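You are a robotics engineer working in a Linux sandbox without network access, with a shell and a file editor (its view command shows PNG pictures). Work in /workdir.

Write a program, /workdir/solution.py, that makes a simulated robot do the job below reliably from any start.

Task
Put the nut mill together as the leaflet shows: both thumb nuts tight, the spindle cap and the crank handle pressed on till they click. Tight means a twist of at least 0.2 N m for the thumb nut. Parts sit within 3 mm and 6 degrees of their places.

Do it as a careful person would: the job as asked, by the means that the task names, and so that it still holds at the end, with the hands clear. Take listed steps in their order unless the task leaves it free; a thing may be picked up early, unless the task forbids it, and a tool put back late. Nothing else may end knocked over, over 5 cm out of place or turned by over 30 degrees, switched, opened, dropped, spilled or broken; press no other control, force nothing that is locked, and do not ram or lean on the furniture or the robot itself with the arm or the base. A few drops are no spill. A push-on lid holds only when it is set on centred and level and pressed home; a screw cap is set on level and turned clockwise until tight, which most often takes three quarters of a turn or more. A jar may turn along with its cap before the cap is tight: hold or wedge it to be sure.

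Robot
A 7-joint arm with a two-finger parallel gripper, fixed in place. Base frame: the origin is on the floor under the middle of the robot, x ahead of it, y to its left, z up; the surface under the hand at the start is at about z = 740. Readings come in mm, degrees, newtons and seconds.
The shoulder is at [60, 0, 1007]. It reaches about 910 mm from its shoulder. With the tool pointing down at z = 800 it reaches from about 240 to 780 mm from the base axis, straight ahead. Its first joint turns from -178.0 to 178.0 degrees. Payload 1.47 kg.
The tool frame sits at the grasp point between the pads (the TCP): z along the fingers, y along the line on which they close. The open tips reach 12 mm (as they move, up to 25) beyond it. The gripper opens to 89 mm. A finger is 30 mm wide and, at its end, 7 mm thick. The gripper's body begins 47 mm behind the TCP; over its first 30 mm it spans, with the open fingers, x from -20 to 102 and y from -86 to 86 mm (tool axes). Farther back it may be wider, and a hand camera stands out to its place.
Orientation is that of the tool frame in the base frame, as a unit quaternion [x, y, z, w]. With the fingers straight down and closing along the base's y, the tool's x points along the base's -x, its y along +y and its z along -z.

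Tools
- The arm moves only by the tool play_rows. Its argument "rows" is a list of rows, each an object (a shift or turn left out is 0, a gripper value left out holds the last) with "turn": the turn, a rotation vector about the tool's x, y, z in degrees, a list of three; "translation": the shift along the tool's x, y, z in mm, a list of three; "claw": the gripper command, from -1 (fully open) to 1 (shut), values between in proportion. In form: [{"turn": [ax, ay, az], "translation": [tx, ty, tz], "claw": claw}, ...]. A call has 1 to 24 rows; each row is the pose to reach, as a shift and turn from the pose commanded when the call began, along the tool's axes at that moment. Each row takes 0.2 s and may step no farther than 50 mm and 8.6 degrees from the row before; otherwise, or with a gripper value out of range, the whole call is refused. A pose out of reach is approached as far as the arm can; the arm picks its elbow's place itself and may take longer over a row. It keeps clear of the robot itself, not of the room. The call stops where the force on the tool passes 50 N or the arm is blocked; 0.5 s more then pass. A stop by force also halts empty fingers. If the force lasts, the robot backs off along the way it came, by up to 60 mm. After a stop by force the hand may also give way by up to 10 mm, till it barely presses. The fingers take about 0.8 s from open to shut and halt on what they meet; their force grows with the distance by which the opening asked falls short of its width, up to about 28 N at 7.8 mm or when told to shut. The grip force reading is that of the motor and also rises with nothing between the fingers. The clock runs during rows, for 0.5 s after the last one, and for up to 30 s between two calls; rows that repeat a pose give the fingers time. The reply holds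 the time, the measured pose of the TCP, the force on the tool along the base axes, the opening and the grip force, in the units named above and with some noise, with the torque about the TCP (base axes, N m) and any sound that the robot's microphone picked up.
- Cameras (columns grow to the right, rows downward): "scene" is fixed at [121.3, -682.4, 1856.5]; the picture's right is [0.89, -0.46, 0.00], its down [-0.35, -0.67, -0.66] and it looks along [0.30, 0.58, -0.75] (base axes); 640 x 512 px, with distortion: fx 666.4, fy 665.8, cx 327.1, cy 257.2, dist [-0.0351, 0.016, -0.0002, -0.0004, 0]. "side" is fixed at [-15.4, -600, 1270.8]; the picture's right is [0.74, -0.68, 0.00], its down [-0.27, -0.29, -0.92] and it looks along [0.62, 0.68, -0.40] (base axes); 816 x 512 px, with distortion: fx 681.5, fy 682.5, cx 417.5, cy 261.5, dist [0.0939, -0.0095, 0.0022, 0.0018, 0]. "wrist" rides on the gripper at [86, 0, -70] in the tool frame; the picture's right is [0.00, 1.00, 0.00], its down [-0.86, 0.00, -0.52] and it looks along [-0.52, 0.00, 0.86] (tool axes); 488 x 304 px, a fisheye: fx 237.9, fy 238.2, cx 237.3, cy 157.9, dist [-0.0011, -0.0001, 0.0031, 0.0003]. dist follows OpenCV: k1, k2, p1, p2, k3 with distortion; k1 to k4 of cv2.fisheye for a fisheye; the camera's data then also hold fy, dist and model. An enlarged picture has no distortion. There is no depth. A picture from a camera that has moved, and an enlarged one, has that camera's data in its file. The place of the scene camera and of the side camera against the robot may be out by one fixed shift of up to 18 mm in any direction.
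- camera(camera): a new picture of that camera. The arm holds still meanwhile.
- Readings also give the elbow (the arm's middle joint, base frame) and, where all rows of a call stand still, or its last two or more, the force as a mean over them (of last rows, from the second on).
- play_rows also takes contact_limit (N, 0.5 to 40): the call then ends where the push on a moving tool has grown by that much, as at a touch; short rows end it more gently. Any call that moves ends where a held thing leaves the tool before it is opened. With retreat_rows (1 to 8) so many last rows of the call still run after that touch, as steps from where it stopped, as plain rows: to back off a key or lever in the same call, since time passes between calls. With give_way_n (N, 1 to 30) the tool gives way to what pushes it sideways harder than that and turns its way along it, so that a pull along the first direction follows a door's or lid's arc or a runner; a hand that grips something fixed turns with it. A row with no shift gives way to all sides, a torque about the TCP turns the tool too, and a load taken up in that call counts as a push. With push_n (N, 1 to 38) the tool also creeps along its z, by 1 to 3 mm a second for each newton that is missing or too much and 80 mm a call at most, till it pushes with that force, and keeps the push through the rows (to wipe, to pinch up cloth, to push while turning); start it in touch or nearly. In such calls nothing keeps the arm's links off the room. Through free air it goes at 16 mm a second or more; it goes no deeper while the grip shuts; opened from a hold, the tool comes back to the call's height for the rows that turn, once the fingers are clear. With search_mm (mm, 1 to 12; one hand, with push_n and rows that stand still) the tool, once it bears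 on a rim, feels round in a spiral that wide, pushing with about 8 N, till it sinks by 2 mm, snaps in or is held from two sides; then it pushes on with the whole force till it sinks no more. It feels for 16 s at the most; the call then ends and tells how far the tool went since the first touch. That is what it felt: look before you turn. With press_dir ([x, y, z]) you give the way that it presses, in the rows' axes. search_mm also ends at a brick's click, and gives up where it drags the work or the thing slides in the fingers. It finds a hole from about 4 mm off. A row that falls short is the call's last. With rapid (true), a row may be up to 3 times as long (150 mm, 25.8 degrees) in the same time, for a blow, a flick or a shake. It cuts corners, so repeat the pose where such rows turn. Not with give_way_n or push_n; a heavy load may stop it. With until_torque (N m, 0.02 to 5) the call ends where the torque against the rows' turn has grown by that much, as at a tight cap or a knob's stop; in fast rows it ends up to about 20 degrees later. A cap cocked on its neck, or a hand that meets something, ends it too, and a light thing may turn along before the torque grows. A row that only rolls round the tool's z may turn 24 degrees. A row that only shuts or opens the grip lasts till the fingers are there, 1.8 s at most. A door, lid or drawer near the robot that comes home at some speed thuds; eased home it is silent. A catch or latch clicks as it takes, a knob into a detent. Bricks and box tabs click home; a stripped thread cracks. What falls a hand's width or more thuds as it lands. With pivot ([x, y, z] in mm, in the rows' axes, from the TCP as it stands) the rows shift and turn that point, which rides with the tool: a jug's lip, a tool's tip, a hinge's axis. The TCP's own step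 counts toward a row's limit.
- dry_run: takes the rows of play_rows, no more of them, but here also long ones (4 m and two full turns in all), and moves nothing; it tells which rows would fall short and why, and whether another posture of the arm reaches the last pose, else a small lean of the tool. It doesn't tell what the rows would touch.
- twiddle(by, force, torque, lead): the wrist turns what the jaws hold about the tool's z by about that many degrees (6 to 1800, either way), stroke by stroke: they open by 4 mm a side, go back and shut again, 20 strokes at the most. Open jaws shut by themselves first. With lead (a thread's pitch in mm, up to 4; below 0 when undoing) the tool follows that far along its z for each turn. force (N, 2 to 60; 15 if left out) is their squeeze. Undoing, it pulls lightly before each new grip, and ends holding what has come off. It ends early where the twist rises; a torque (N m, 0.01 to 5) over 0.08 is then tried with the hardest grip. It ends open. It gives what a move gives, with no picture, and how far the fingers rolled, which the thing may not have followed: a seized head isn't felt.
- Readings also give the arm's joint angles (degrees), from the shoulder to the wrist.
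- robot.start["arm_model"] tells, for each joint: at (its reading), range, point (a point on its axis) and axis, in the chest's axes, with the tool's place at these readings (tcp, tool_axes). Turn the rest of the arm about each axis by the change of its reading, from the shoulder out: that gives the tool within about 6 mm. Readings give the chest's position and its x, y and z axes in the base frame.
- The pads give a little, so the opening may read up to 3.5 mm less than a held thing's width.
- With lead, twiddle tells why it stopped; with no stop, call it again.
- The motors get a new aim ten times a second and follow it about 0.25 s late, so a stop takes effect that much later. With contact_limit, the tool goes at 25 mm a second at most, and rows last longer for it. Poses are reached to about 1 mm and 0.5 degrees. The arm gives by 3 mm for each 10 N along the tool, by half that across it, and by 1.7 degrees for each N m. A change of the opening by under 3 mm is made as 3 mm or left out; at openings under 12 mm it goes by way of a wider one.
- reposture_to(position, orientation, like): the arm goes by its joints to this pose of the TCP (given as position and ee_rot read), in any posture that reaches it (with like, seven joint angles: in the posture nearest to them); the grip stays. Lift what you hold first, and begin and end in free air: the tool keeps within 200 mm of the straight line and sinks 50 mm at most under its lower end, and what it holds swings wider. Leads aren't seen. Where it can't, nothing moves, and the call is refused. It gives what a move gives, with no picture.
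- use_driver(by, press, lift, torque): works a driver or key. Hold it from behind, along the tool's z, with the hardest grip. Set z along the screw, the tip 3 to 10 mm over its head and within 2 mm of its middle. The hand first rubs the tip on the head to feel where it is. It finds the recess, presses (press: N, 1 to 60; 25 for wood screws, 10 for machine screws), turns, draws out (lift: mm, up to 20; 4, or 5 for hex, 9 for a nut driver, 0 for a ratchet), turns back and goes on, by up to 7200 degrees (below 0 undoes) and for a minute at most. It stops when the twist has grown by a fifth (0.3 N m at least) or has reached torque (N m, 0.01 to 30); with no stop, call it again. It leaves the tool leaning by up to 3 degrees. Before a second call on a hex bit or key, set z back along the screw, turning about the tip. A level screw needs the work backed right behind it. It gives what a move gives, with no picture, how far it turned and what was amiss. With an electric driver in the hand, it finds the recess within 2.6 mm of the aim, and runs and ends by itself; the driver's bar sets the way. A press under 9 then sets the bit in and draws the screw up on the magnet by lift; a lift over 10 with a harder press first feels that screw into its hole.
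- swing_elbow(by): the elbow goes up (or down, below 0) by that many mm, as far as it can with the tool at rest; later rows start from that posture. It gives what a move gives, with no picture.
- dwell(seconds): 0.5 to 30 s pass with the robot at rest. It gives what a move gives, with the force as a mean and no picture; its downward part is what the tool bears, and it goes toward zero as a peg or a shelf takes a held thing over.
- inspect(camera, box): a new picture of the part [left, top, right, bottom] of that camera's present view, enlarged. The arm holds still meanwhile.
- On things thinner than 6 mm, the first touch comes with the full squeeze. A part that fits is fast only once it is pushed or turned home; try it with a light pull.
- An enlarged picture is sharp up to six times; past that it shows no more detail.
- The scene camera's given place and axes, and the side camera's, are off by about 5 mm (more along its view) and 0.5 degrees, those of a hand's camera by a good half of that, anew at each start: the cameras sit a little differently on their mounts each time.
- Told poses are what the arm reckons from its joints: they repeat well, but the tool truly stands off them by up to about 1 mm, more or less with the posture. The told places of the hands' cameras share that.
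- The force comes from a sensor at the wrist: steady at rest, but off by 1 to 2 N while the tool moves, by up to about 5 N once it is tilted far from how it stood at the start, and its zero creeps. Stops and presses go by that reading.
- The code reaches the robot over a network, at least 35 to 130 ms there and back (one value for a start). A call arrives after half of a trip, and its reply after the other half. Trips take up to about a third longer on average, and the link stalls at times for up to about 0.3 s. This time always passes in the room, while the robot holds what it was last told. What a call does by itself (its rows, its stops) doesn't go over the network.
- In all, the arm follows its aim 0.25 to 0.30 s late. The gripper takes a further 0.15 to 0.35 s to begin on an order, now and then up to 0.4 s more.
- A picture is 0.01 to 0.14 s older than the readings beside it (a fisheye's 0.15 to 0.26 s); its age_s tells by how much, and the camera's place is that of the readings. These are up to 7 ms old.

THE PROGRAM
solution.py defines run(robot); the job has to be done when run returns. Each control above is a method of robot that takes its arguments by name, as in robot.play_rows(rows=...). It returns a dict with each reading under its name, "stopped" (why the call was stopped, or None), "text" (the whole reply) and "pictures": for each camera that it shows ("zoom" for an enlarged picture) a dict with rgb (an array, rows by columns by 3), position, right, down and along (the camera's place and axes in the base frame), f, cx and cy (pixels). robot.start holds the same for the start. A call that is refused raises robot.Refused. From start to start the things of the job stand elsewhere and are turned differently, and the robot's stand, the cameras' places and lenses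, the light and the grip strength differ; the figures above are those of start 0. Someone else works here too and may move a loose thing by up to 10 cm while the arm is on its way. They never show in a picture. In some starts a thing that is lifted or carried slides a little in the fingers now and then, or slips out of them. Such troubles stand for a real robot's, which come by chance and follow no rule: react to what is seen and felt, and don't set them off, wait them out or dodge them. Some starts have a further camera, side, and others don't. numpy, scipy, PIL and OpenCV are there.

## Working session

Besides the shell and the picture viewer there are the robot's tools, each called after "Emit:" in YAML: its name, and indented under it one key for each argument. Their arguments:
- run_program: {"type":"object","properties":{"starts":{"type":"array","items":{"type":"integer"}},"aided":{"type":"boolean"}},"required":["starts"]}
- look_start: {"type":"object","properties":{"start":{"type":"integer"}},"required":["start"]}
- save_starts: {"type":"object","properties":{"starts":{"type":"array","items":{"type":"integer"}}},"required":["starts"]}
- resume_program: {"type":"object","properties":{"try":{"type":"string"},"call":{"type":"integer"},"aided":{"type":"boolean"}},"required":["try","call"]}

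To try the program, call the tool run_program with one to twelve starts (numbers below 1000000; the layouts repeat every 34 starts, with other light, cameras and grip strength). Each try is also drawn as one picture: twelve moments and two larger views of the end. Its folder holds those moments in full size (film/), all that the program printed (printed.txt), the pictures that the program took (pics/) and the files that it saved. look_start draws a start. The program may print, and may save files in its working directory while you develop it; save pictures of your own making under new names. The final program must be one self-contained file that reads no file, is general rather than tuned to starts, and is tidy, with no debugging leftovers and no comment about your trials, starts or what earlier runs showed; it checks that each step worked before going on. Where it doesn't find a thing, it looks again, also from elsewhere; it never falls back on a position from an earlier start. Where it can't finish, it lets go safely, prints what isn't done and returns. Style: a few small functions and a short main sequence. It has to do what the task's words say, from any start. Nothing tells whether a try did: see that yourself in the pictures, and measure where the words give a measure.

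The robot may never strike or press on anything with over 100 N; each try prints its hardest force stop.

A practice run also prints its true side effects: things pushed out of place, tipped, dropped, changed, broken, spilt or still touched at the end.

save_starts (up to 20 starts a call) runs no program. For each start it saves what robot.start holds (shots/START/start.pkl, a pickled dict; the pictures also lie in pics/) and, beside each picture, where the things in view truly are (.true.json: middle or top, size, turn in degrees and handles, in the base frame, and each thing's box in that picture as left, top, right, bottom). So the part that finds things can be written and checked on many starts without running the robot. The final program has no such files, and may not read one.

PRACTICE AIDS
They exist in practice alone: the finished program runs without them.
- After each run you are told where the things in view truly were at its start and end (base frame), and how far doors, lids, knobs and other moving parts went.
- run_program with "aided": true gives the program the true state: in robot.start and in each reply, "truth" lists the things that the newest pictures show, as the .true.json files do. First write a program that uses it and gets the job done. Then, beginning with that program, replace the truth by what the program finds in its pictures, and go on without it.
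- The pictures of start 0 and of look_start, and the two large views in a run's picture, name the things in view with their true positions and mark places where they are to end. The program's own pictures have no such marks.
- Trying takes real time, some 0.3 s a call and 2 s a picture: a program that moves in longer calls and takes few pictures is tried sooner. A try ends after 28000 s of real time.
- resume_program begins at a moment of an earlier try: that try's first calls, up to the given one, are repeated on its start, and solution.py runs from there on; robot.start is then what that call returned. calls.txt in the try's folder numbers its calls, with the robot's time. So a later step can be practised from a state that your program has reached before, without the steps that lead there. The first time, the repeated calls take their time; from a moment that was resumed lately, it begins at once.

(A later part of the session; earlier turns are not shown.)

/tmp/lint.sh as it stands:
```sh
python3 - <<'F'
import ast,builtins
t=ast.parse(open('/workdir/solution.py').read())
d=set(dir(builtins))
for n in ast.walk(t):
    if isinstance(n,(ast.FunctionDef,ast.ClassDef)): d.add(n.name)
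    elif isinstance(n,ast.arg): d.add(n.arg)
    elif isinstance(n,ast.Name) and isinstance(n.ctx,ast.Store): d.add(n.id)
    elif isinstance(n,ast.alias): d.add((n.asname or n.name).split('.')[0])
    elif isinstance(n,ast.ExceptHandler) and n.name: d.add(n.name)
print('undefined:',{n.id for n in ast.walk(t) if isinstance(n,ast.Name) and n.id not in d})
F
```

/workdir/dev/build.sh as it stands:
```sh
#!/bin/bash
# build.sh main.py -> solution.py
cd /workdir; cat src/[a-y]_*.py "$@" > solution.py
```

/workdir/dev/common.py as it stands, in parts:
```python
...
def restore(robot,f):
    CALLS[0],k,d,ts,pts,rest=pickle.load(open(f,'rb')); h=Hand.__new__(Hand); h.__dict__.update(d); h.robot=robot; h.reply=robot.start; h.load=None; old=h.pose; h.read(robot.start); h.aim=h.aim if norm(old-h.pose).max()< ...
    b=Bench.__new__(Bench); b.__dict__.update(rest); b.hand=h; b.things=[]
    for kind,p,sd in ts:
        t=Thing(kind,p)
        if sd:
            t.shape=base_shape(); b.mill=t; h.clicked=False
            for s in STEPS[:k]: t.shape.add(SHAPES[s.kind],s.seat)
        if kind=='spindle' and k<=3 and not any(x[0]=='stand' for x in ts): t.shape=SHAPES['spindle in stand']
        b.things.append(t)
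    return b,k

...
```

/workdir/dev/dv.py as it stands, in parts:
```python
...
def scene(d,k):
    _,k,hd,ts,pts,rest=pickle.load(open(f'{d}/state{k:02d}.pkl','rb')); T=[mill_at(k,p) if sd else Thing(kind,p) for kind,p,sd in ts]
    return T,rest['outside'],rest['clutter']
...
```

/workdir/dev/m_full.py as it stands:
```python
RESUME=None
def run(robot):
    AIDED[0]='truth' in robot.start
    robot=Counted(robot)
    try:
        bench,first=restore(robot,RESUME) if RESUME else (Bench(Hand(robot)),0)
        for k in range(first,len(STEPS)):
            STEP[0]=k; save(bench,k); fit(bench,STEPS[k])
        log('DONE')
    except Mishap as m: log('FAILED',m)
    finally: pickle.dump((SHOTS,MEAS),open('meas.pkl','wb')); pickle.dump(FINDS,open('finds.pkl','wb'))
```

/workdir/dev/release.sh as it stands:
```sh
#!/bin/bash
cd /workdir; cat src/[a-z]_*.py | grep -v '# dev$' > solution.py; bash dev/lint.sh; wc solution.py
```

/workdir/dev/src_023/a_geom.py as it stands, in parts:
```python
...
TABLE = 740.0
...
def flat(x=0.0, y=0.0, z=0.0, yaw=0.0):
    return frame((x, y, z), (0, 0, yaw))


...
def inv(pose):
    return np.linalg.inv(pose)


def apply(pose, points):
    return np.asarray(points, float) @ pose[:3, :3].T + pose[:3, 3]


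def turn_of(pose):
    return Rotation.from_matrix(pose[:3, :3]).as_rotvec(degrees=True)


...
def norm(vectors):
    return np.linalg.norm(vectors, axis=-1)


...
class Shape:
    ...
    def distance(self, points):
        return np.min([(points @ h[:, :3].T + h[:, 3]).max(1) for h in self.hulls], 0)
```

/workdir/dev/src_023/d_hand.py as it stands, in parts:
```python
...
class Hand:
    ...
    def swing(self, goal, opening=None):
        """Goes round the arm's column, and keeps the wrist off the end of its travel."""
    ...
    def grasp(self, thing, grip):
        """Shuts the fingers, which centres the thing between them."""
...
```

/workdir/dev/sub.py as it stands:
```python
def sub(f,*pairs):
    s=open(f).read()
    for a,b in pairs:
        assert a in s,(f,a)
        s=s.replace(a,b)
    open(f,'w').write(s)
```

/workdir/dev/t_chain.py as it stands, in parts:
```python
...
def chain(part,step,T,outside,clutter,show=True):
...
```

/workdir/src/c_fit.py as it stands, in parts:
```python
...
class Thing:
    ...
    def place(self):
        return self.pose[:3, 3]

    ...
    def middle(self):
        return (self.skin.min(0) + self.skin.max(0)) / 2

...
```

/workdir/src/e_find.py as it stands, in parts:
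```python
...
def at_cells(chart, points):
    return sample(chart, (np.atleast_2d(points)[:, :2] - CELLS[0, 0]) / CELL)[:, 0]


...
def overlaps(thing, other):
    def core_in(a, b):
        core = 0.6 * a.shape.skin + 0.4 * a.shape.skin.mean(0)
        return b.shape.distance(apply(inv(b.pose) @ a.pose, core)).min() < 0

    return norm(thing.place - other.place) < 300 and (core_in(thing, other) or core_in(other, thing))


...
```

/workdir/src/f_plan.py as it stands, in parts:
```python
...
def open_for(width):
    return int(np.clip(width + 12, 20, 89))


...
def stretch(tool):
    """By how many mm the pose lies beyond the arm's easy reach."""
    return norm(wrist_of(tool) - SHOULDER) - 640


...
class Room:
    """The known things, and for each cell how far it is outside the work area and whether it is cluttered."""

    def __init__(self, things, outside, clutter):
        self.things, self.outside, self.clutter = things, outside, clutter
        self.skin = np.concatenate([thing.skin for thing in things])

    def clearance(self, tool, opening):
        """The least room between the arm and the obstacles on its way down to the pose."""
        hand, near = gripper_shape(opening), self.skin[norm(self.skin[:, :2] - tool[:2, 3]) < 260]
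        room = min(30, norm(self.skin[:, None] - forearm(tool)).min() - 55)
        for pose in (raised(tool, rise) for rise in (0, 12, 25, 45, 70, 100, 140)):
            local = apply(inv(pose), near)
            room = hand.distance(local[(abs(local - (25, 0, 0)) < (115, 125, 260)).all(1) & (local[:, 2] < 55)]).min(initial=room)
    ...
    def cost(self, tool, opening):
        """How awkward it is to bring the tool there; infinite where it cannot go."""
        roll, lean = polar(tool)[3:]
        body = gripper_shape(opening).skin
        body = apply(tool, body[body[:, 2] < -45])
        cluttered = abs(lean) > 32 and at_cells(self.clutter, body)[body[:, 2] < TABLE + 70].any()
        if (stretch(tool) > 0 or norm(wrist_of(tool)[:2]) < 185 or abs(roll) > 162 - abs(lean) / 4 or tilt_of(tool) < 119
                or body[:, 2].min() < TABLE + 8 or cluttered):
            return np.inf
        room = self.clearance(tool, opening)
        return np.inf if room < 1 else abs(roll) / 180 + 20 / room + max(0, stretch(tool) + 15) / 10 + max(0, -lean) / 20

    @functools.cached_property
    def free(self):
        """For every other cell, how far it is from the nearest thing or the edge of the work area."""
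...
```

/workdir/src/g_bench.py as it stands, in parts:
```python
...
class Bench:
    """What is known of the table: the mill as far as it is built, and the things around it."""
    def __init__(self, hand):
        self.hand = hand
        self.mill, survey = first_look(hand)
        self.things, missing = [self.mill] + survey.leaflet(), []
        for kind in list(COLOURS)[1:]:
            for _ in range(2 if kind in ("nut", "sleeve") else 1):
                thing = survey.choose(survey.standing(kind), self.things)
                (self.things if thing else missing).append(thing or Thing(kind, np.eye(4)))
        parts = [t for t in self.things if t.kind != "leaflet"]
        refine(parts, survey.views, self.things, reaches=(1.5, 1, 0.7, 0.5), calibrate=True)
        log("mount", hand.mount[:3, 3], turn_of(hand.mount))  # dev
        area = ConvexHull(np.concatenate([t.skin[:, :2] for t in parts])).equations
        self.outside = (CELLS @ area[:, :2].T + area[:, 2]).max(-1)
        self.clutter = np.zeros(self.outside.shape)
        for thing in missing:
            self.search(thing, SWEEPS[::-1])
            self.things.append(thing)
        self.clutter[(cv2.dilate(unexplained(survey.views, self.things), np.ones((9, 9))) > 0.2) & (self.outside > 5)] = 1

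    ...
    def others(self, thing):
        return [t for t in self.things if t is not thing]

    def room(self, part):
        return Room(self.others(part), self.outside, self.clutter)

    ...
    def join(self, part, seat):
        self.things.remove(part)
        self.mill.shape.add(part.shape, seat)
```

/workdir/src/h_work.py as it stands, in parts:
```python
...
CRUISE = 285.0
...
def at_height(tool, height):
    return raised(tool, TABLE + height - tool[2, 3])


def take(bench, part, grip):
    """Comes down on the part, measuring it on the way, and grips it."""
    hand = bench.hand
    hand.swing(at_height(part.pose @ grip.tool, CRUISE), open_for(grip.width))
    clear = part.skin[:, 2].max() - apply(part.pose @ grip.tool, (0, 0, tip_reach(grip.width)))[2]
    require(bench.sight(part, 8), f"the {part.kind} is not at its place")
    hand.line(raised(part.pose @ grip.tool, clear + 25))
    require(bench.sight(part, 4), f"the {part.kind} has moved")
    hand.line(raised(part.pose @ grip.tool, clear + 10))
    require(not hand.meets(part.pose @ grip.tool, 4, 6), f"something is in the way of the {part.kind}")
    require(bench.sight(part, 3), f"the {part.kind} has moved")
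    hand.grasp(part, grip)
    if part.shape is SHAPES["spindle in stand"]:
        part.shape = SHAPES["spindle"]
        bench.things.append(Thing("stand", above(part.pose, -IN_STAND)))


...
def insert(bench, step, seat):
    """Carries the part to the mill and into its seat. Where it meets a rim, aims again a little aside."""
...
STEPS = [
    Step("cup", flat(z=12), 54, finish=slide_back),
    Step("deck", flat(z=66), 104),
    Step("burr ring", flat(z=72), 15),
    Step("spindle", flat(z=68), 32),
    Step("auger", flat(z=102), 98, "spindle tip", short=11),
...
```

```bash
cd /workdir; python3 - <<'E'
import sys; sys.path.insert(0,'dev')
from sub import sub
sub('src/f_plan.py',
('''    """The known things, and for each cell how far it is outside the work area and whether it is cluttered."""

    def __init__(self, things, outside, clutter):
        self.things, self.outside, self.clutter = things, outside, clutter
''','''    """The known things; for each cell how far it is outside the work area and whether it is cluttered; and the tool
    poses at which a grip has failed."""

    def __init__(self, things, outside, clutter, failed=()):
        self.things, self.outside, self.clutter, self.failed = things, outside, clutter, failed
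'''),
('''        room = self.clearance(tool, opening)
        return np.inf if room < 1 else abs(roll) / 180 + 20 / room + max(0, stretch(tool) + 15) / 10 + max(0, -lean) / 20
''','''        room = self.clearance(tool, opening)
        strain = abs(roll) / 180 + max(0, stretch(tool) + 15) / 10 + max(0, -lean) / 20
        repeats = sum(norm((tool - old)[:3, 3]) < 15 and norm(turn_of(inv(old) @ tool)) < 25 for old in self.failed)
        return np.inf if room < 1 else strain + 20 / room + 8 * repeats
'''))
sub('src/g_bench.py',("return Room(self.others(part), self.outside, self.clutter)","return Room(self.others(part), self.outside, self.clutter, self.failed)"),
("        self.hand = hand\n        self.mill, survey","        self.hand, self.failed = hand, []\n        self.mill, survey"))
sub('src/h_work.py',("""    hand = bench.hand
    hand.swing(at_height(part.pose @ grip.tool, CRUISE), open_for(grip.width))
""","""    hand = bench.hand
    bench.failed.append(part.pose @ grip.tool)
    hand.swing(at_height(part.pose @ grip.tool, CRUISE), open_for(grip.width))
"""),("""    hand.grasp(part, grip)
""","""    hand.grasp(part, grip)
    bench.failed.pop()
"""))
sub('dev/common.py',("b=Bench.__new__(Bench); b.__dict__.update(rest);","b=Bench.__new__(Bench); b.failed=[]; b.__dict__.update(rest);"))
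E
cat > dev/t_up.py <<'E'
from t_chain import *
import collections
rng=np.random.default_rng(int(sys.argv[1])); R=collections.defaultdict(list)
for n in map(int,sys.argv[2:]):
    for k,s in enumerate(STEPS):
        if s.kind=='spindle' or not glob.glob(f'runs/023_start{n}/state{k:02d}.pkl'): continue
        T,outside,clutter=scene(f'runs/023_start{n}',k)
        part=next(t for t in T if t.kind==s.kind); T.remove(part)
        for near_mill in (0,1):
            while True:
                p=Thing(s.kind,flat(z=TABLE,yaw=rng.uniform(0,360))); c=T[0].place[:2]+rng.normal(0,80,2) if near_mill else part.place[:2]+rng.normal(0,35,2)
                p.pose=flat(*(c-p.middle[:2]))@p.pose
                gap=[t.shape.distance(apply(inv(t.pose),p.skin)).min() for t in T]
                if min(gap)>0 and at_cells(outside,p.middle)[0]<25 and not any(overlaps(p,t) for t in T) and (not near_mill or gap[0]<40): break
            ok,o=chain(p,s,T,outside,clutter,False)
            R[s.kind+' M'*near_mill].append(str(len(o)) if ok else 'X')
            if not ok: print(n,s.kind,o,T[np.argmin(gap)].kind,round(min(gap)),apply(inv(T[0].pose),p.middle).round(),flush=True)
print({k:''.join(sorted(v)) for k,v in R.items()})
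E
(time python3 dev/t_up.py 1 34 35 36 37 38 39) > /tmp/l1 2>&1 & python3 dev/t_up.py 2 40 41 42 43 44 45 > /tmp/l2 2>&1; wait; cat /tmp/l1 /tmp/l2
```

```text
34 sleeve ['X 1s'] base 0 [-76. -37.  37.]
34 bridge ['X 0s'] crank 4 [110. -57.   4.]
36 red ring ['X 1s'] base 14 [ 98. -46.   6.]
37 nut ['X 1s'] base 6 [-85.  20.   7.]
{'cup': '111111', 'cup M': '111112', 'deck': '111111', 'deck M': '111111', 'burr ring': '111111', 'burr ring M': '111111', 'auger': '111111', 'auger M': '111111', 'sleeve': '111111111111', 'sleeve M': '11111111111X', 'hopper': '111111', 'hopper M': '111111', 'bridge': '111112', 'bridge M': '11111X', 'nut': '111111111111', 'nut M': '11111112222X', 'collar': '111111', 'collar M': '111111', 'red ring': '111111', 'red ring M': '11111X', 'crank': '111111', 'crank M': '111111', 'cap': '11111', 'cap M': '11111', 'handle': '11111', 'handle M': '11111'}

real	2m3.764s
user	2m1.408s
sys	0m1.137s
42 bridge ['X 0s'] base 2 [-70. -81.   4.]
43 collar ['X 2s'] base 2 [-10.  80.   6.]
45 red ring ['X 1s'] base 6 [90. -8.  6.]
{'cup': '111111', 'cup M': '111112', 'deck': '111122', 'deck M': '111111', 'burr ring': '111111', 'burr ring M': '111111', 'auger': '111111', 'auger M': '111111', 'sleeve': '111111111111', 'sleeve M': '111111111111', 'hopper': '111111', 'hopper M': '111111', 'bridge': '11112', 'bridge M': '1112X', 'nut': '1111111111', 'nut M': '1111111112', 'collar': '11111', 'collar M': '1111X', 'red ring': '11111', 'red ring M': '1111X', 'crank': '11111', 'crank M': '11111', 'cap': '11111', 'cap M': '11111', 'handle': '11111', 'handle M': '11111'}
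```

```bash
cd /workdir; bash dev/release.sh; bash dev/build.sh dev/common.py dev/m_full.py; cp -r src dev/src_025
```

```text
undefined: set()
 1457  8444 68386 solution.py
```

Emit:
run_program:
  starts: [39,44,46,47,48,49,50,68,70,71,73,76]
  aided: true

```text
start 39: the program ran to its end; ended at 1278 s after 630 calls; force stops 0; side effects: none; picture: runs/025_start39/film.png
truly, at the start (base frame, mm): nut mill base middle [533.0, 9.0, 825.0], turned -91.0 degrees; meal cup middle [446.0, 181.0, 764.0], turned -101.0 degrees; mill deck middle [686.0, 188.0, 750.0], turned -93.0 degrees; burr ring middle [406.0, -264.0, 754.0], turned -150.0 degrees; burr spindle middle [683.0, 77.0, 813.0], turned -89.0 degrees; feed auger middle [613.0, -173.0, 756.0], turned 90.0 degrees; copper hopper middle [741.0, -276.0, 766.0], turned -38.0 degrees; spacer sleeve middle [714.0, -21.0, 777.0], turned -88.0 degrees; spacer sleeve middle [726.0, -187.0, 777.0], turned -110.0 degrees; mill bridge middle [640.0, -74.0, 744.0], turned -86.0 degrees; blue thrust collar middle [346.0, -22.0, 746.0], turned -27.0 degrees; red setting ring middle [495.0, -194.0, 745.0], turned -91.0 degrees; mill crank middle [543.0, -128.0, 756.0], turned -92.0 degrees; thumb nut middle [465.0, -92.0, 747.0], turned 168.0 degrees; thumb nut middle [346.0, 41.0, 747.0], turned -115.0 degrees; spindle cap middle [588.0, 141.0, 749.0], turned -6.0 degrees
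truly, at the end (base frame, mm): nut mill base middle [533.0, 9.0, 825.0], turned -91.0 degrees; meal cup middle [522.0, 9.0, 776.0], turned -91.0 degrees; mill deck middle [534.0, 8.0, 816.0], turned -91.0 degrees; burr ring middle [534.0, 8.0, 826.0], turned -78.0 degrees; burr spindle middle [534.0, 8.0, 874.0], turned -92.0 degrees; feed auger middle [534.0, 8.0, 857.0], turned -176.0 degrees; copper hopper middle [534.0, 8.0, 853.0], turned -79.0 degrees; spacer sleeve middle [533.0, 59.0, 849.0], turned 17.0 degrees; spacer sleeve middle [533.0, -41.0, 849.0], turned -110.0 degrees; mill bridge middle [533.0, 8.0, 890.0], turned 89.0 degrees; blue thrust collar middle [534.0, 8.0, 900.0], turned 103.0 degrees; red setting ring middle [534.0, 8.0, 912.0], turned -47.0 degrees; mill crank middle [533.0, -25.0, 932.0], turned -92.0 degrees; thumb nut middle [534.0, 59.0, 901.0], turned -22.0 degrees; thumb nut middle [532.0, -41.0, 901.0], turned 64.0 degrees; spindle cap middle [534.0, 8.0, 943.0], turned -77.0 degrees
the hopper has moved; looking again
stopped in row 8: the held thing left the tool; the commanded pose is now the measured one; looking again
DONE

start 44: the program ran to its end; ended at 1141 s after 550 calls; force stops 0; side effects: none; picture: runs/025_start44/film.png
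truly, at the start (base frame, mm): nut mill base middle [527.0, 128.0, 825.0], turned -94.0 degrees; meal cup middle [376.0, 256.0, 764.0], turned 145.0 degrees; mill deck middle [626.0, 290.0, 750.0], turned -84.0 degrees; burr ring middle [376.0, -56.0, 754.0], turned 106.0 degrees; burr spindle middle [711.0, 176.0, 813.0], turned -79.0 degrees; feed auger middle [544.0, 31.0, 756.0], turned -8.0 degrees; copper hopper middle [661.0, -119.0, 766.0], turned -100.0 degrees; spacer sleeve middle [702.0, 46.0, 777.0], turned -77.0 degrees; spacer sleeve middle [714.0, -17.0, 777.0], turned -111.0 degrees; mill bridge middle [390.0, 93.0, 744.0], turned 64.0 degrees; blue thrust collar middle [746.0, -202.0, 746.0], turned -143.0 degrees; red setting ring middle [542.0, -54.0, 745.0], turned 49.0 degrees; mill crank middle [580.0, -140.0, 756.0], turned 81.0 degrees; thumb nut middle [630.0, 181.0, 747.0], turned -110.0 degrees; thumb nut middle [719.0, 102.0, 747.0], turned 167.0 degrees; spindle cap middle [362.0, -156.0, 749.0], turned 5.0 degrees
truly, at the end (base frame, mm): nut mill base middle [527.0, 128.0, 825.0], turned -94.0 degrees; meal cup middle [516.0, 129.0, 776.0], turned -94.0 degrees; mill deck middle [527.0, 128.0, 816.0], turned -94.0 degrees; burr ring middle [528.0, 127.0, 826.0], turned 163.0 degrees; burr spindle middle [528.0, 128.0, 874.0], turned -26.0 degrees; feed auger middle [528.0, 128.0, 857.0], turned -63.0 degrees; copper hopper middle [528.0, 127.0, 853.0], turned -43.0 degrees; spacer sleeve middle [524.0, 77.0, 849.0], turned 9.0 degrees; spacer sleeve middle [531.0, 177.0, 849.0], turned -10.0 degrees; mill bridge middle [528.0, 127.0, 890.0], turned 86.0 degrees; blue thrust collar middle [528.0, 128.0, 900.0], turned -43.0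 degrees; red setting ring middle [528.0, 128.0, 912.0], turned 134.0 degrees; mill crank middle [525.0, 95.0, 932.0], turned -94.0 degrees; thumb nut middle [530.0, 178.0, 901.0], turned -51.0 degrees; thumb nut middle [524.0, 78.0, 901.0], turned 62.0 degrees; spindle cap middle [528.0, 128.0, 943.0], turned 44.0 degrees
DONE

start 46: the program ran to its end; ended at 1348 s after 677 calls; force stops 0; side effects: none; picture: runs/025_start46/film.png
truly, at the start (base frame, mm): nut mill base middle [564.0, 126.0, 825.0], turned 18.0 degrees; meal cup middle [528.0, 289.0, 764.0], turned -83.0 degrees; mill deck middle [721.0, 353.0, 750.0], turned -93.0 degrees; burr ring middle [583.0, -129.0, 754.0], turned 156.0 degrees; burr spindle middle [781.0, 225.0, 813.0], turned -90.0 degrees; feed auger middle [423.0, 108.0, 756.0], turned -127.0 degrees; copper hopper middle [760.0, -53.0, 766.0], turned -96.0 degrees; spacer sleeve middle [720.0, 171.0, 777.0], turned -86.0 degrees; spacer sleeve middle [765.0, 71.0, 777.0], turned -118.0 degrees; mill bridge middle [711.0, 72.0, 744.0], turned -81.0 degrees; blue thrust collar middle [426.0, 37.0, 746.0], turned -114.0 degrees; red setting ring middle [826.0, -143.0, 745.0], turned -27.0 degrees; mill crank middle [489.0, -80.0, 756.0], turned 132.0 degrees; thumb nut middle [445.0, 159.0, 747.0], turned 70.0 degrees; thumb nut middle [714.0, 259.0, 747.0], turned 152.0 degrees; spindle cap middle [625.0, 6.0, 749.0], turned 44.0 degrees
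truly, at the end (base frame, mm): nut mill base middle [564.0, 126.0, 825.0], turned 18.0 degrees; meal cup middle [567.0, 116.0, 776.0], turned 18.0 degrees; mill deck middle [564.0, 126.0, 816.0], turned -162.0 degrees; burr ring middle [564.0, 127.0, 826.0], turned -171.0 degrees; burr spindle middle [564.0, 126.0, 874.0], turned -79.0 degrees; feed auger middle [564.0, 126.0, 857.0], turned -165.0 degrees; copper hopper middle [564.0, 126.0, 853.0], turned -68.0 degrees; spacer sleeve middle [612.0, 142.0, 849.0], turned -67.0 degrees; spacer sleeve middle [517.0, 111.0, 849.0], turned -175.0 degrees; mill bridge middle [564.0, 126.0, 890.0], turned 18.0 degrees; blue thrust collar middle [565.0, 126.0, 900.0], turned -81.0 degrees; red setting ring middle [565.0, 126.0, 912.0], turned 5.0 degrees; mill crank middle [596.0, 136.0, 932.0], turned 18.0 degrees; thumb nut middle [516.0, 111.0, 901.0], turned 24.0 degrees; thumb nut middle [611.0, 142.0, 901.0], turned 142.0 degrees; spindle cap middle [565.0, 126.0, 943.0], turned 99.0 degrees
the part has slipped out of the fingers; looking again
the deck has moved; looking again
the part has slipped out of the fingers; looking again
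the part has slipped out of the fingers; looking again
the part has slipped out of the fingers; looking again
DONE

start 47: the program ran to its end; ended at 1242 s after 577 calls; force stops 0; side effects: none; picture: runs/025_start47/film.png
truly, at the start (base frame, mm): nut mill base middle [520.0, 136.0, 825.0], turned -86.0 degrees; meal cup middle [433.0, 301.0, 764.0], turned -12.0 degrees; mill deck middle [659.0, 325.0, 750.0], turned -177.0 degrees; burr ring middle [566.0, 8.0, 754.0], turned -77.0 degrees; burr spindle middle [703.0, 214.0, 813.0], turned -90.0 degrees; feed auger middle [389.0, 37.0, 756.0], turned -121.0 degrees; copper hopper middle [668.0, -138.0, 766.0], turned 180.0 degrees; spacer sleeve middle [710.0, 28.0, 777.0], turned -108.0 degrees; spacer sleeve middle [709.0, -55.0, 777.0], turned -89.0 degrees; mill bridge middle [653.0, 43.0, 744.0], turned 99.0 degrees; blue thrust collar middle [405.0, 108.0, 746.0], turned 132.0 degrees; red setting ring middle [459.0, -32.0, 745.0], turned -135.0 degrees; mill crank middle [284.0, -77.0, 756.0], turned -154.0 degrees; thumb nut middle [518.0, 301.0, 747.0], turned 60.0 degrees; thumb nut middle [705.0, 152.0, 747.0], turned -45.0 degrees; spindle cap middle [646.0, -64.0, 749.0], turned 99.0 degrees
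truly, at the end (base frame, mm): nut mill base middle [520.0, 136.0, 825.0], turned -86.0 degrees; meal cup middle [509.0, 135.0, 776.0], turned -86.0 degrees; mill deck middle [521.0, 137.0, 816.0], turned 94.0 degrees; burr ring middle [522.0, 137.0, 826.0], turned 32.0 degrees; burr spindle middle [522.0, 137.0, 874.0], turned -97.0 degrees; feed auger middle [522.0, 137.0, 857.0], turned -99.0 degrees; copper hopper middle [522.0, 138.0, 853.0], turned -118.0 degrees; spacer sleeve middle [517.0, 186.0, 849.0], turned -89.0 degrees; spacer sleeve middle [524.0, 87.0, 849.0], turned 4.0 degrees; mill bridge middle [521.0, 136.0, 890.0], turned -86.0 degrees; blue thrust collar middle [522.0, 136.0, 900.0], turned 62.0 degrees; red setting ring middle [522.0, 136.0, 912.0], turned -70.0 degrees; mill crank middle [524.0, 103.0, 932.0], turned -86.0 degrees; thumb nut middle [517.0, 186.0, 901.0], turned 95.0 degrees; thumb nut middle [524.0, 86.0, 901.0], turned -56.0 degrees; spindle cap middle [522.0, 136.0, 943.0], turned 123.0 degrees
DONE

start 48: the program ran to its end; ended at 1198 s after 568 calls; force stops 0; side effects: none; picture: runs/025_start48/film.png
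truly, at the start (base frame, mm): nut mill base middle [598.0, 68.0, 825.0], turned 169.0 degrees; meal cup middle [616.0, 276.0, 764.0], turned -87.0 degrees; mill deck middle [786.0, 242.0, 750.0], turned -87.0 degrees; burr ring middle [810.0, -247.0, 754.0], turned -57.0 degrees; burr spindle middle [834.0, 92.0, 813.0], turned -90.0 degrees; feed auger middle [489.0, 18.0, 756.0], turned -71.0 degrees; copper hopper middle [625.0, -171.0, 766.0], turned 101.0 degrees; spacer sleeve middle [738.0, -81.0, 777.0], turned -94.0 degrees; spacer sleeve middle [746.0, -136.0, 777.0], turned -83.0 degrees; mill bridge middle [750.0, 43.0, 744.0], turned -57.0 degrees; blue thrust collar middle [345.0, -117.0, 746.0], turned -142.0 degrees; red setting ring middle [510.0, -106.0, 745.0], turned 36.0 degrees; mill crank middle [532.0, -219.0, 756.0], turned 106.0 degrees; thumb nut middle [452.0, 142.0, 747.0], turned 18.0 degrees; thumb nut middle [595.0, 187.0, 747.0], turned -100.0 degrees; spindle cap middle [713.0, -244.0, 749.0], turned 90.0 degrees
truly, at the end (base frame, mm): nut mill base middle [598.0, 68.0, 825.0], turned 169.0 degrees; meal cup middle [600.0, 79.0, 776.0], turned 169.0 degrees; mill deck middle [599.0, 68.0, 816.0], turned 169.0 degrees; burr ring middle [598.0, 68.0, 826.0], turned 52.0 degrees; burr spindle middle [599.0, 68.0, 874.0], turned -86.0 degrees; feed auger middle [599.0, 67.0, 857.0], turned -74.0 degrees; copper hopper middle [599.0, 68.0, 853.0], turned 121.0 degrees; spacer sleeve middle [648.0, 59.0, 849.0], turned -15.0 degrees; spacer sleeve middle [550.0, 78.0, 849.0], turned -49.0 degrees; mill bridge middle [599.0, 68.0, 890.0], turned -11.0 degrees; blue thrust collar middle [599.0, 68.0, 900.0], turned -139.0 degrees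; red setting ring middle [599.0, 68.0, 912.0], turned 39.0 degrees; mill crank middle [567.0, 75.0, 932.0], turned 167.0 degrees; thumb nut middle [647.0, 59.0, 901.0], turned -51.0 degrees; thumb nut middle [549.0, 78.0, 901.0], turned 134.0 degrees; spindle cap middle [599.0, 68.0, 943.0], turned 108.0 degrees
DONE

start 49: the program ran to its end; ended at 1340 s after 691 calls; force stops 0; side effects: none; picture: runs/025_start49/film.png
truly, at the start (base frame, mm): nut mill base middle [610.0, 61.0, 825.0], turned 1.0 degrees; meal cup middle [495.0, 331.0, 764.0], turned -88.0 degrees; mill deck middle [730.0, 316.0, 750.0], turned -94.0 degrees; burr ring middle [666.0, -131.0, 754.0], turned -167.0 degrees; burr spindle middle [784.0, 184.0, 813.0], turned -90.0 degrees; feed auger middle [584.0, -40.0, 756.0], turned -121.0 degrees; copper hopper middle [758.0, -89.0, 766.0], turned 95.0 degrees; spacer sleeve middle [777.0, 32.0, 777.0], turned -70.0 degrees; spacer sleeve middle [684.0, -51.0, 777.0], turned -113.0 degrees; mill bridge middle [710.0, 70.0, 744.0], turned -90.0 degrees; blue thrust collar middle [418.0, -188.0, 746.0], turned 137.0 degrees; red setting ring middle [381.0, -42.0, 745.0], turned -29.0 degrees; mill crank middle [471.0, 145.0, 756.0], turned 127.0 degrees; thumb nut middle [372.0, 180.0, 747.0], turned 41.0 degrees; thumb nut middle [562.0, 175.0, 747.0], turned 66.0 degrees; spindle cap middle [632.0, 173.0, 749.0], turned -69.0 degrees
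truly, at the end (base frame, mm): nut mill base middle [610.0, 61.0, 825.0], turned 1.0 degrees; meal cup middle [611.0, 50.0, 776.0], turned 1.0 degrees; mill deck middle [611.0, 61.0, 816.0], turned -179.0 degrees; burr ring middle [610.0, 62.0, 826.0], turned 148.0 degrees; burr spindle middle [611.0, 62.0, 874.0], turned -103.0 degrees; feed auger middle [611.0, 62.0, 857.0], turned 167.0 degrees; copper hopper middle [611.0, 61.0, 853.0], turned 124.0 degrees; spacer sleeve middle [560.0, 60.0, 849.0], turned -69.0 degrees; spacer sleeve middle [661.0, 61.0, 849.0], turned -71.0 degrees; mill bridge middle [611.0, 61.0, 890.0], turned 1.0 degrees; blue thrust collar middle [611.0, 62.0, 900.0], turned 168.0 degrees; red setting ring middle [612.0, 62.0, 912.0], turned -29.0 degrees; mill crank middle [645.0, 63.0, 932.0], turned 1.0 degrees; thumb nut middle [560.0, 60.0, 901.0], turned -19.0 degrees; thumb nut middle [660.0, 61.0, 901.0], turned -53.0 degrees; spindle cap middle [612.0, 62.0, 943.0], turned -127.0 degrees
the part has slipped out of the fingers; looking again
the hopper has moved; looking again
the part has slipped out of the fingers; looking again
the part has slipped out of the fingers; looking again
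DONE

start 50: the program ran to its end; ended at 3065 s after 621 calls; force stops 0; side effects: none; picture: runs/025_start50/film.png
truly, at the start (base frame, mm): nut mill base middle [527.0, -4.0, 825.0], turned -89.0 degrees; meal cup middle [515.0, 210.0, 764.0], turned -90.0 degrees; mill deck middle [648.0, 208.0, 750.0], turned -91.0 degrees; burr ring middle [496.0, 117.0, 754.0], turned 40.0 degrees; burr spindle middle [706.0, 67.0, 813.0], turned -80.0 degrees; feed auger middle [582.0, -117.0, 756.0], turned 93.0 degrees; copper hopper middle [637.0, -198.0, 766.0], turned 87.0 degrees; spacer sleeve middle [689.0, -86.0, 777.0], turned -80.0 degrees; spacer sleeve middle [728.0, -96.0, 777.0], turned -86.0 degrees; mill bridge middle [634.0, -1.0, 744.0], turned -90.0 degrees; blue thrust collar middle [376.0, -238.0, 746.0], turned -77.0 degrees; red setting ring middle [500.0, -215.0, 745.0], turned -94.0 degrees; mill crank middle [387.0, -55.0, 756.0], turned -13.0 degrees; thumb nut middle [696.0, -24.0, 747.0], turned 8.0 degrees; thumb nut middle [406.0, 245.0, 747.0], turned 172.0 degrees; spindle cap middle [723.0, -191.0, 749.0], turned 147.0 degrees
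truly, at the end (base frame, mm): nut mill base middle [527.0, -4.0, 825.0], turned -89.0 degrees; meal cup middle [515.0, -4.0, 776.0], turned -89.0 degrees; mill deck middle [528.0, -5.0, 816.0], turned -89.0 degrees; burr ring middle [528.0, -5.0, 826.0], turned -78.0 degrees; burr spindle middle [528.0, -4.0, 874.0], turned -79.0 degrees; feed auger middle [528.0, -4.0, 857.0], turned 5.0 degrees; copper hopper middle [529.0, -4.0, 853.0], turned 57.0 degrees; spacer sleeve middle [526.0, 47.0, 849.0], turned -10.0 degrees; spacer sleeve middle [528.0, -54.0, 849.0], turned -58.0 degrees; mill bridge middle [527.0, -3.0, 890.0], turned -90.0 degrees; blue thrust collar middle [376.0, -238.0, 746.0], turned -77.0 degrees; red setting ring middle [500.0, -215.0, 745.0], turned -94.0 degrees; mill crank middle [387.0, -55.0, 756.0], turned -13.0 degrees; thumb nut middle [525.0, 46.0, 901.0], turned -16.0 degrees; thumb nut middle [406.0, 245.0, 747.0], turned 172.0 degrees; spindle cap middle [723.0, -191.0, 749.0], turned 147.0 degrees
the bridge does not go in; looking again
the part has slipped out of the fingers; looking again
the nut does not get tight; looking again
the nut does not get tight; looking again
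the nut does not get tight; looking again
the nut does not get tight; looking again
the nut does not get tight; looking again
the nut does not get tight; looking again
the nut does not get tight; looking again
FAILED the nut could not be fitted

start 68: the program ran to its end; ended at 1227 s after 570 calls; force stops 0; side effects: none; picture: runs/025_start68/film.png
truly, at the start (base frame, mm): nut mill base middle [516.0, 130.0, 825.0], turned -91.0 degrees; meal cup middle [450.0, 320.0, 764.0], turned -72.0 degrees; mill deck middle [675.0, 301.0, 750.0], turned -90.0 degrees; burr ring middle [389.0, 82.0, 754.0], turned -139.0 degrees; burr spindle middle [718.0, 194.0, 813.0], turned -88.0 degrees; feed auger middle [547.0, -166.0, 756.0], turned -84.0 degrees; copper hopper middle [736.0, -177.0, 766.0], turned -127.0 degrees; spacer sleeve middle [658.0, -84.0, 777.0], turned -66.0 degrees; spacer sleeve middle [726.0, -25.0, 777.0], turned -116.0 degrees; mill bridge middle [673.0, 80.0, 744.0], turned -85.0 degrees; blue thrust collar middle [452.0, -71.0, 746.0], turned 178.0 degrees; red setting ring middle [602.0, -61.0, 745.0], turned 143.0 degrees; mill crank middle [530.0, -25.0, 756.0], turned 83.0 degrees; thumb nut middle [424.0, -23.0, 747.0], turned 171.0 degrees; thumb nut middle [385.0, 151.0, 747.0], turned 12.0 degrees; spindle cap middle [673.0, -25.0, 749.0], turned 26.0 degrees
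truly, at the end (base frame, mm): nut mill base middle [516.0, 130.0, 825.0], turned -91.0 degrees; meal cup middle [505.0, 130.0, 776.0], turned -91.0 degrees; mill deck middle [517.0, 130.0, 816.0], turned -91.0 degrees; burr ring middle [517.0, 130.0, 826.0], turned -50.0 degrees; burr spindle middle [517.0, 130.0, 874.0], turned -90.0 degrees; feed auger middle [516.0, 130.0, 857.0], turned -60.0 degrees; copper hopper middle [518.0, 130.0, 853.0], turned -82.0 degrees; spacer sleeve middle [516.0, 80.0, 849.0], turned -8.0 degrees; spacer sleeve middle [517.0, 180.0, 849.0], turned 2.0 degrees; mill bridge middle [516.0, 129.0, 890.0], turned -91.0 degrees; blue thrust collar middle [518.0, 129.0, 900.0], turned -152.0 degrees; red setting ring middle [518.0, 129.0, 912.0], turned -159.0 degrees; mill crank middle [517.0, 96.0, 932.0], turned -91.0 degrees; thumb nut middle [516.0, 80.0, 901.0], turned -113.0 degrees; thumb nut middle [517.0, 180.0, 901.0], turned 27.0 degrees; spindle cap middle [517.0, 129.0, 943.0], turned 69.0 degrees
the cup has moved; looking again
DONE

start 70: the program ran to its end; ended at 1255 s after 629 calls; force stops 0; side effects: none; picture: runs/025_start70/film.png
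truly, at the start (base frame, mm): nut mill base middle [596.0, 113.0, 825.0], turned -2.0 degrees; meal cup middle [424.0, 324.0, 764.0], turned -49.0 degrees; mill deck middle [651.0, 329.0, 750.0], turned -99.0 degrees; burr ring middle [395.0, 78.0, 754.0], turned -85.0 degrees; burr spindle middle [767.0, 263.0, 813.0], turned -92.0 degrees; feed auger middle [603.0, -46.0, 756.0], turned 71.0 degrees; copper hopper middle [700.0, -56.0, 766.0], turned 12.0 degrees; spacer sleeve middle [746.0, 122.0, 777.0], turned -107.0 degrees; spacer sleeve middle [741.0, 29.0, 777.0], turned -85.0 degrees; mill bridge middle [700.0, 124.0, 744.0], turned -85.0 degrees; blue thrust collar middle [337.0, -9.0, 746.0], turned -167.0 degrees; red setting ring middle [610.0, -110.0, 745.0], turned 109.0 degrees; mill crank middle [522.0, -93.0, 756.0], turned 75.0 degrees; thumb nut middle [448.0, 147.0, 747.0], turned -44.0 degrees; thumb nut middle [541.0, 331.0, 747.0], turned 12.0 degrees; spindle cap middle [552.0, 231.0, 749.0], turned 58.0 degrees
truly, at the end (base frame, mm): nut mill base middle [596.0, 113.0, 825.0], turned -2.0 degrees; meal cup middle [595.0, 102.0, 776.0], turned -2.0 degrees; mill deck middle [596.0, 114.0, 816.0], turned 178.0 degrees; burr ring middle [596.0, 113.0, 826.0], turned -91.0 degrees; burr spindle middle [596.0, 114.0, 874.0], turned -114.0 degrees; feed auger middle [596.0, 114.0, 857.0], turned 90.0 degrees; copper hopper middle [595.0, 113.0, 853.0], turned 24.0 degrees; spacer sleeve middle [646.0, 111.0, 849.0], turned -154.0 degrees; spacer sleeve middle [546.0, 114.0, 849.0], turned -57.0 degrees; mill bridge middle [596.0, 113.0, 890.0], turned 178.0 degrees; blue thrust collar middle [596.0, 114.0, 900.0], turned -168.0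 degrees; red setting ring middle [597.0, 114.0, 912.0], turned 137.0 degrees; mill crank middle [630.0, 113.0, 932.0], turned -2.0 degrees; thumb nut middle [646.0, 112.0, 901.0], turned -103.0 degrees; thumb nut middle [546.0, 115.0, 901.0], turned -47.0 degrees; spindle cap middle [596.0, 114.0, 943.0], turned -8.0 degrees
the part has slipped out of the fingers; looking again
the part has slipped out of the fingers; looking again
DONE

start 71: the program ran to its end; ended at 2666 s after 563 calls; force stops 0; side effects: none; picture: runs/025_start71/film.png
truly, at the start (base frame, mm): nut mill base middle [530.0, 110.0, 825.0], turned -90.0 degrees; meal cup middle [437.0, 267.0, 764.0], turned -2.0 degrees; mill deck middle [669.0, 301.0, 750.0], turned -92.0 degrees; burr ring middle [598.0, -164.0, 754.0], turned -146.0 degrees; burr spindle middle [726.0, 189.0, 813.0], turned -87.0 degrees; feed auger middle [613.0, -106.0, 756.0], turned 172.0 degrees; copper hopper middle [706.0, -184.0, 766.0], turned 20.0 degrees; spacer sleeve middle [722.0, 105.0, 777.0], turned -89.0 degrees; spacer sleeve middle [607.0, -60.0, 777.0], turned -95.0 degrees; mill bridge middle [372.0, -39.0, 744.0], turned -93.0 degrees; blue thrust collar middle [547.0, -50.0, 746.0], turned -154.0 degrees; red setting ring middle [669.0, 91.0, 745.0], turned -141.0 degrees; mill crank middle [467.0, -38.0, 756.0], turned -44.0 degrees; thumb nut middle [340.0, 73.0, 747.0], turned -170.0 degrees; thumb nut middle [627.0, 168.0, 747.0], turned -3.0 degrees; spindle cap middle [417.0, 118.0, 749.0], turned -139.0 degrees
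truly, at the end (base frame, mm): nut mill base middle [530.0, 110.0, 825.0], turned -90.0 degrees; meal cup middle [519.0, 110.0, 776.0], turned -90.0 degrees; mill deck middle [530.0, 109.0, 816.0], turned -91.0 degrees; burr ring middle [530.0, 110.0, 826.0], turned -87.0 degrees; burr spindle middle [530.0, 110.0, 874.0], turned -103.0 degrees; feed auger middle [530.0, 111.0, 857.0], turned 91.0 degrees; copper hopper middle [531.0, 109.0, 853.0], turned 78.0 degrees; spacer sleeve middle [530.0, 60.0, 849.0], turned -91.0 degrees; spacer sleeve middle [530.0, 161.0, 849.0], turned -40.0 degrees; mill bridge middle [530.0, 111.0, 890.0], turned 89.0 degrees; blue thrust collar middle [547.0, -50.0, 746.0], turned -154.0 degrees; red setting ring middle [669.0, 91.0, 745.0], turned -141.0 degrees; mill crank middle [467.0, -38.0, 756.0], turned -44.0 degrees; thumb nut middle [340.0, 73.0, 747.0], turned -170.0 degrees; thumb nut middle [530.0, 161.0, 901.0], turned 118.0 degrees; spindle cap middle [417.0, 118.0, 749.0], turned -139.0 degrees
the burr ring has moved; looking again
the part has slipped out of the fingers; looking again
the part has slipped out of the fingers; looking again
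the part has slipped out of the fingers; looking again
the nut does not get tight; looking again
the nut does not get tight; looking again
the nut does not get tight; looking again
the nut does not get tight; looking again
the nut does not get tight; looking again
the nut does not get tight; looking again
FAILED the nut could not be fitted

start 73: the program ran to its end; ended at 1225 s after 616 calls; force stops 0; side effects: none; picture: runs/025_start73/film.png
truly, at the start (base frame, mm): nut mill base middle [533.0, 9.0, 825.0], turned -91.0 degrees; meal cup middle [446.0, 181.0, 764.0], turned -101.0 degrees; mill deck middle [686.0, 188.0, 750.0], turned -93.0 degrees; burr ring middle [406.0, -264.0, 754.0], turned -150.0 degrees; burr spindle middle [683.0, 77.0, 813.0], turned -89.0 degrees; feed auger middle [613.0, -173.0, 756.0], turned 90.0 degrees; copper hopper middle [741.0, -276.0, 766.0], turned -38.0 degrees; spacer sleeve middle [714.0, -21.0, 777.0], turned -88.0 degrees; spacer sleeve middle [726.0, -187.0, 777.0], turned -110.0 degrees; mill bridge middle [640.0, -74.0, 744.0], turned -86.0 degrees; blue thrust collar middle [346.0, -22.0, 746.0], turned -27.0 degrees; red setting ring middle [495.0, -194.0, 745.0], turned -91.0 degrees; mill crank middle [543.0, -128.0, 756.0], turned -92.0 degrees; thumb nut middle [465.0, -92.0, 747.0], turned 168.0 degrees; thumb nut middle [346.0, 41.0, 747.0], turned -115.0 degrees; spindle cap middle [588.0, 141.0, 749.0], turned -6.0 degrees
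truly, at the end (base frame, mm): nut mill base middle [533.0, 9.0, 825.0], turned -91.0 degrees; meal cup middle [521.0, 9.0, 776.0], turned -91.0 degrees; mill deck middle [533.0, 9.0, 816.0], turned -91.0 degrees; burr ring middle [533.0, 9.0, 826.0], turned -78.0 degrees; burr spindle middle [533.0, 9.0, 874.0], turned -91.0 degrees; feed auger middle [533.0, 9.0, 857.0], turned -167.0 degrees; copper hopper middle [533.0, 9.0, 853.0], turned 21.0 degrees; spacer sleeve middle [534.0, 58.0, 849.0], turned -59.0 degrees; spacer sleeve middle [532.0, -41.0, 849.0], turned -95.0 degrees; mill bridge middle [533.0, 9.0, 890.0], turned 90.0 degrees; blue thrust collar middle [533.0, 9.0, 900.0], turned 92.0 degrees; red setting ring middle [534.0, 8.0, 912.0], turned -47.0 degrees; mill crank middle [533.0, -25.0, 932.0], turned -91.0 degrees; thumb nut middle [533.0, 59.0, 901.0], turned -24.0 degrees; thumb nut middle [532.0, -41.0, 901.0], turned 63.0 degrees; spindle cap middle [534.0, 8.0, 943.0], turned -68.0 degrees
the burr ring has moved; looking again
the part has slipped out of the fingers; looking again
DONE

start 76: the program ran to its end; ended at 1284 s after 616 calls; force stops 0; side effects: none; picture: runs/025_start76/film.png
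truly, at the start (base frame, mm): nut mill base middle [564.0, -28.0, 825.0], turned -141.0 degrees; meal cup middle [720.0, 20.0, 764.0], turned 29.0 degrees; mill deck middle [847.0, -137.0, 750.0], turned -133.0 degrees; burr ring middle [561.0, -373.0, 754.0], turned 1.0 degrees; burr spindle middle [746.0, -322.0, 813.0], turned -121.0 degrees; feed auger middle [544.0, -172.0, 756.0], turned 172.0 degrees; copper hopper middle [537.0, -495.0, 766.0], turned 3.0 degrees; spacer sleeve middle [721.0, -385.0, 777.0], turned -132.0 degrees; spacer sleeve middle [690.0, -292.0, 777.0], turned -151.0 degrees; mill bridge middle [599.0, -246.0, 744.0], turned -103.0 degrees; blue thrust collar middle [375.0, -209.0, 746.0], turned 112.0 degrees; red setting ring middle [610.0, -429.0, 745.0], turned 24.0 degrees; mill crank middle [414.0, -414.0, 756.0], turned 108.0 degrees; thumb nut middle [445.0, -179.0, 747.0], turned -26.0 degrees; thumb nut middle [477.0, -234.0, 747.0], turned -116.0 degrees; spindle cap middle [720.0, -123.0, 749.0], turned -22.0 degrees
truly, at the end (base frame, mm): nut mill base middle [564.0, -27.0, 825.0], turned -141.0 degrees; meal cup middle [557.0, -19.0, 776.0], turned -142.0 degrees; mill deck middle [564.0, -28.0, 816.0], turned -141.0 degrees; burr ring middle [563.0, -27.0, 826.0], turned 10.0 degrees; burr spindle middle [564.0, -27.0, 874.0], turned -70.0 degrees; feed auger middle [564.0, -27.0, 857.0], turned -90.0 degrees; copper hopper middle [564.0, -28.0, 853.0], turned 43.0 degrees; spacer sleeve middle [525.0, -59.0, 849.0], turned -79.0 degrees; spacer sleeve middle [603.0, 4.0, 849.0], turned -113.0 degrees; mill bridge middle [564.0, -26.0, 890.0], turned 39.0 degrees; blue thrust collar middle [564.0, -27.0, 900.0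], turned -179.0 degrees; red setting ring middle [564.0, -28.0, 912.0], turned 32.0 degrees; mill crank middle [539.0, -49.0, 932.0], turned -141.0 degrees; thumb nut middle [603.0, 4.0, 901.0], turned 11.0 degrees; thumb nut middle [525.0, -59.0, 901.0], turned -75.0 degrees; spindle cap middle [564.0, -28.0, 943.0], turned -75.0 degrees
the deck has moved; looking again
DONE
```

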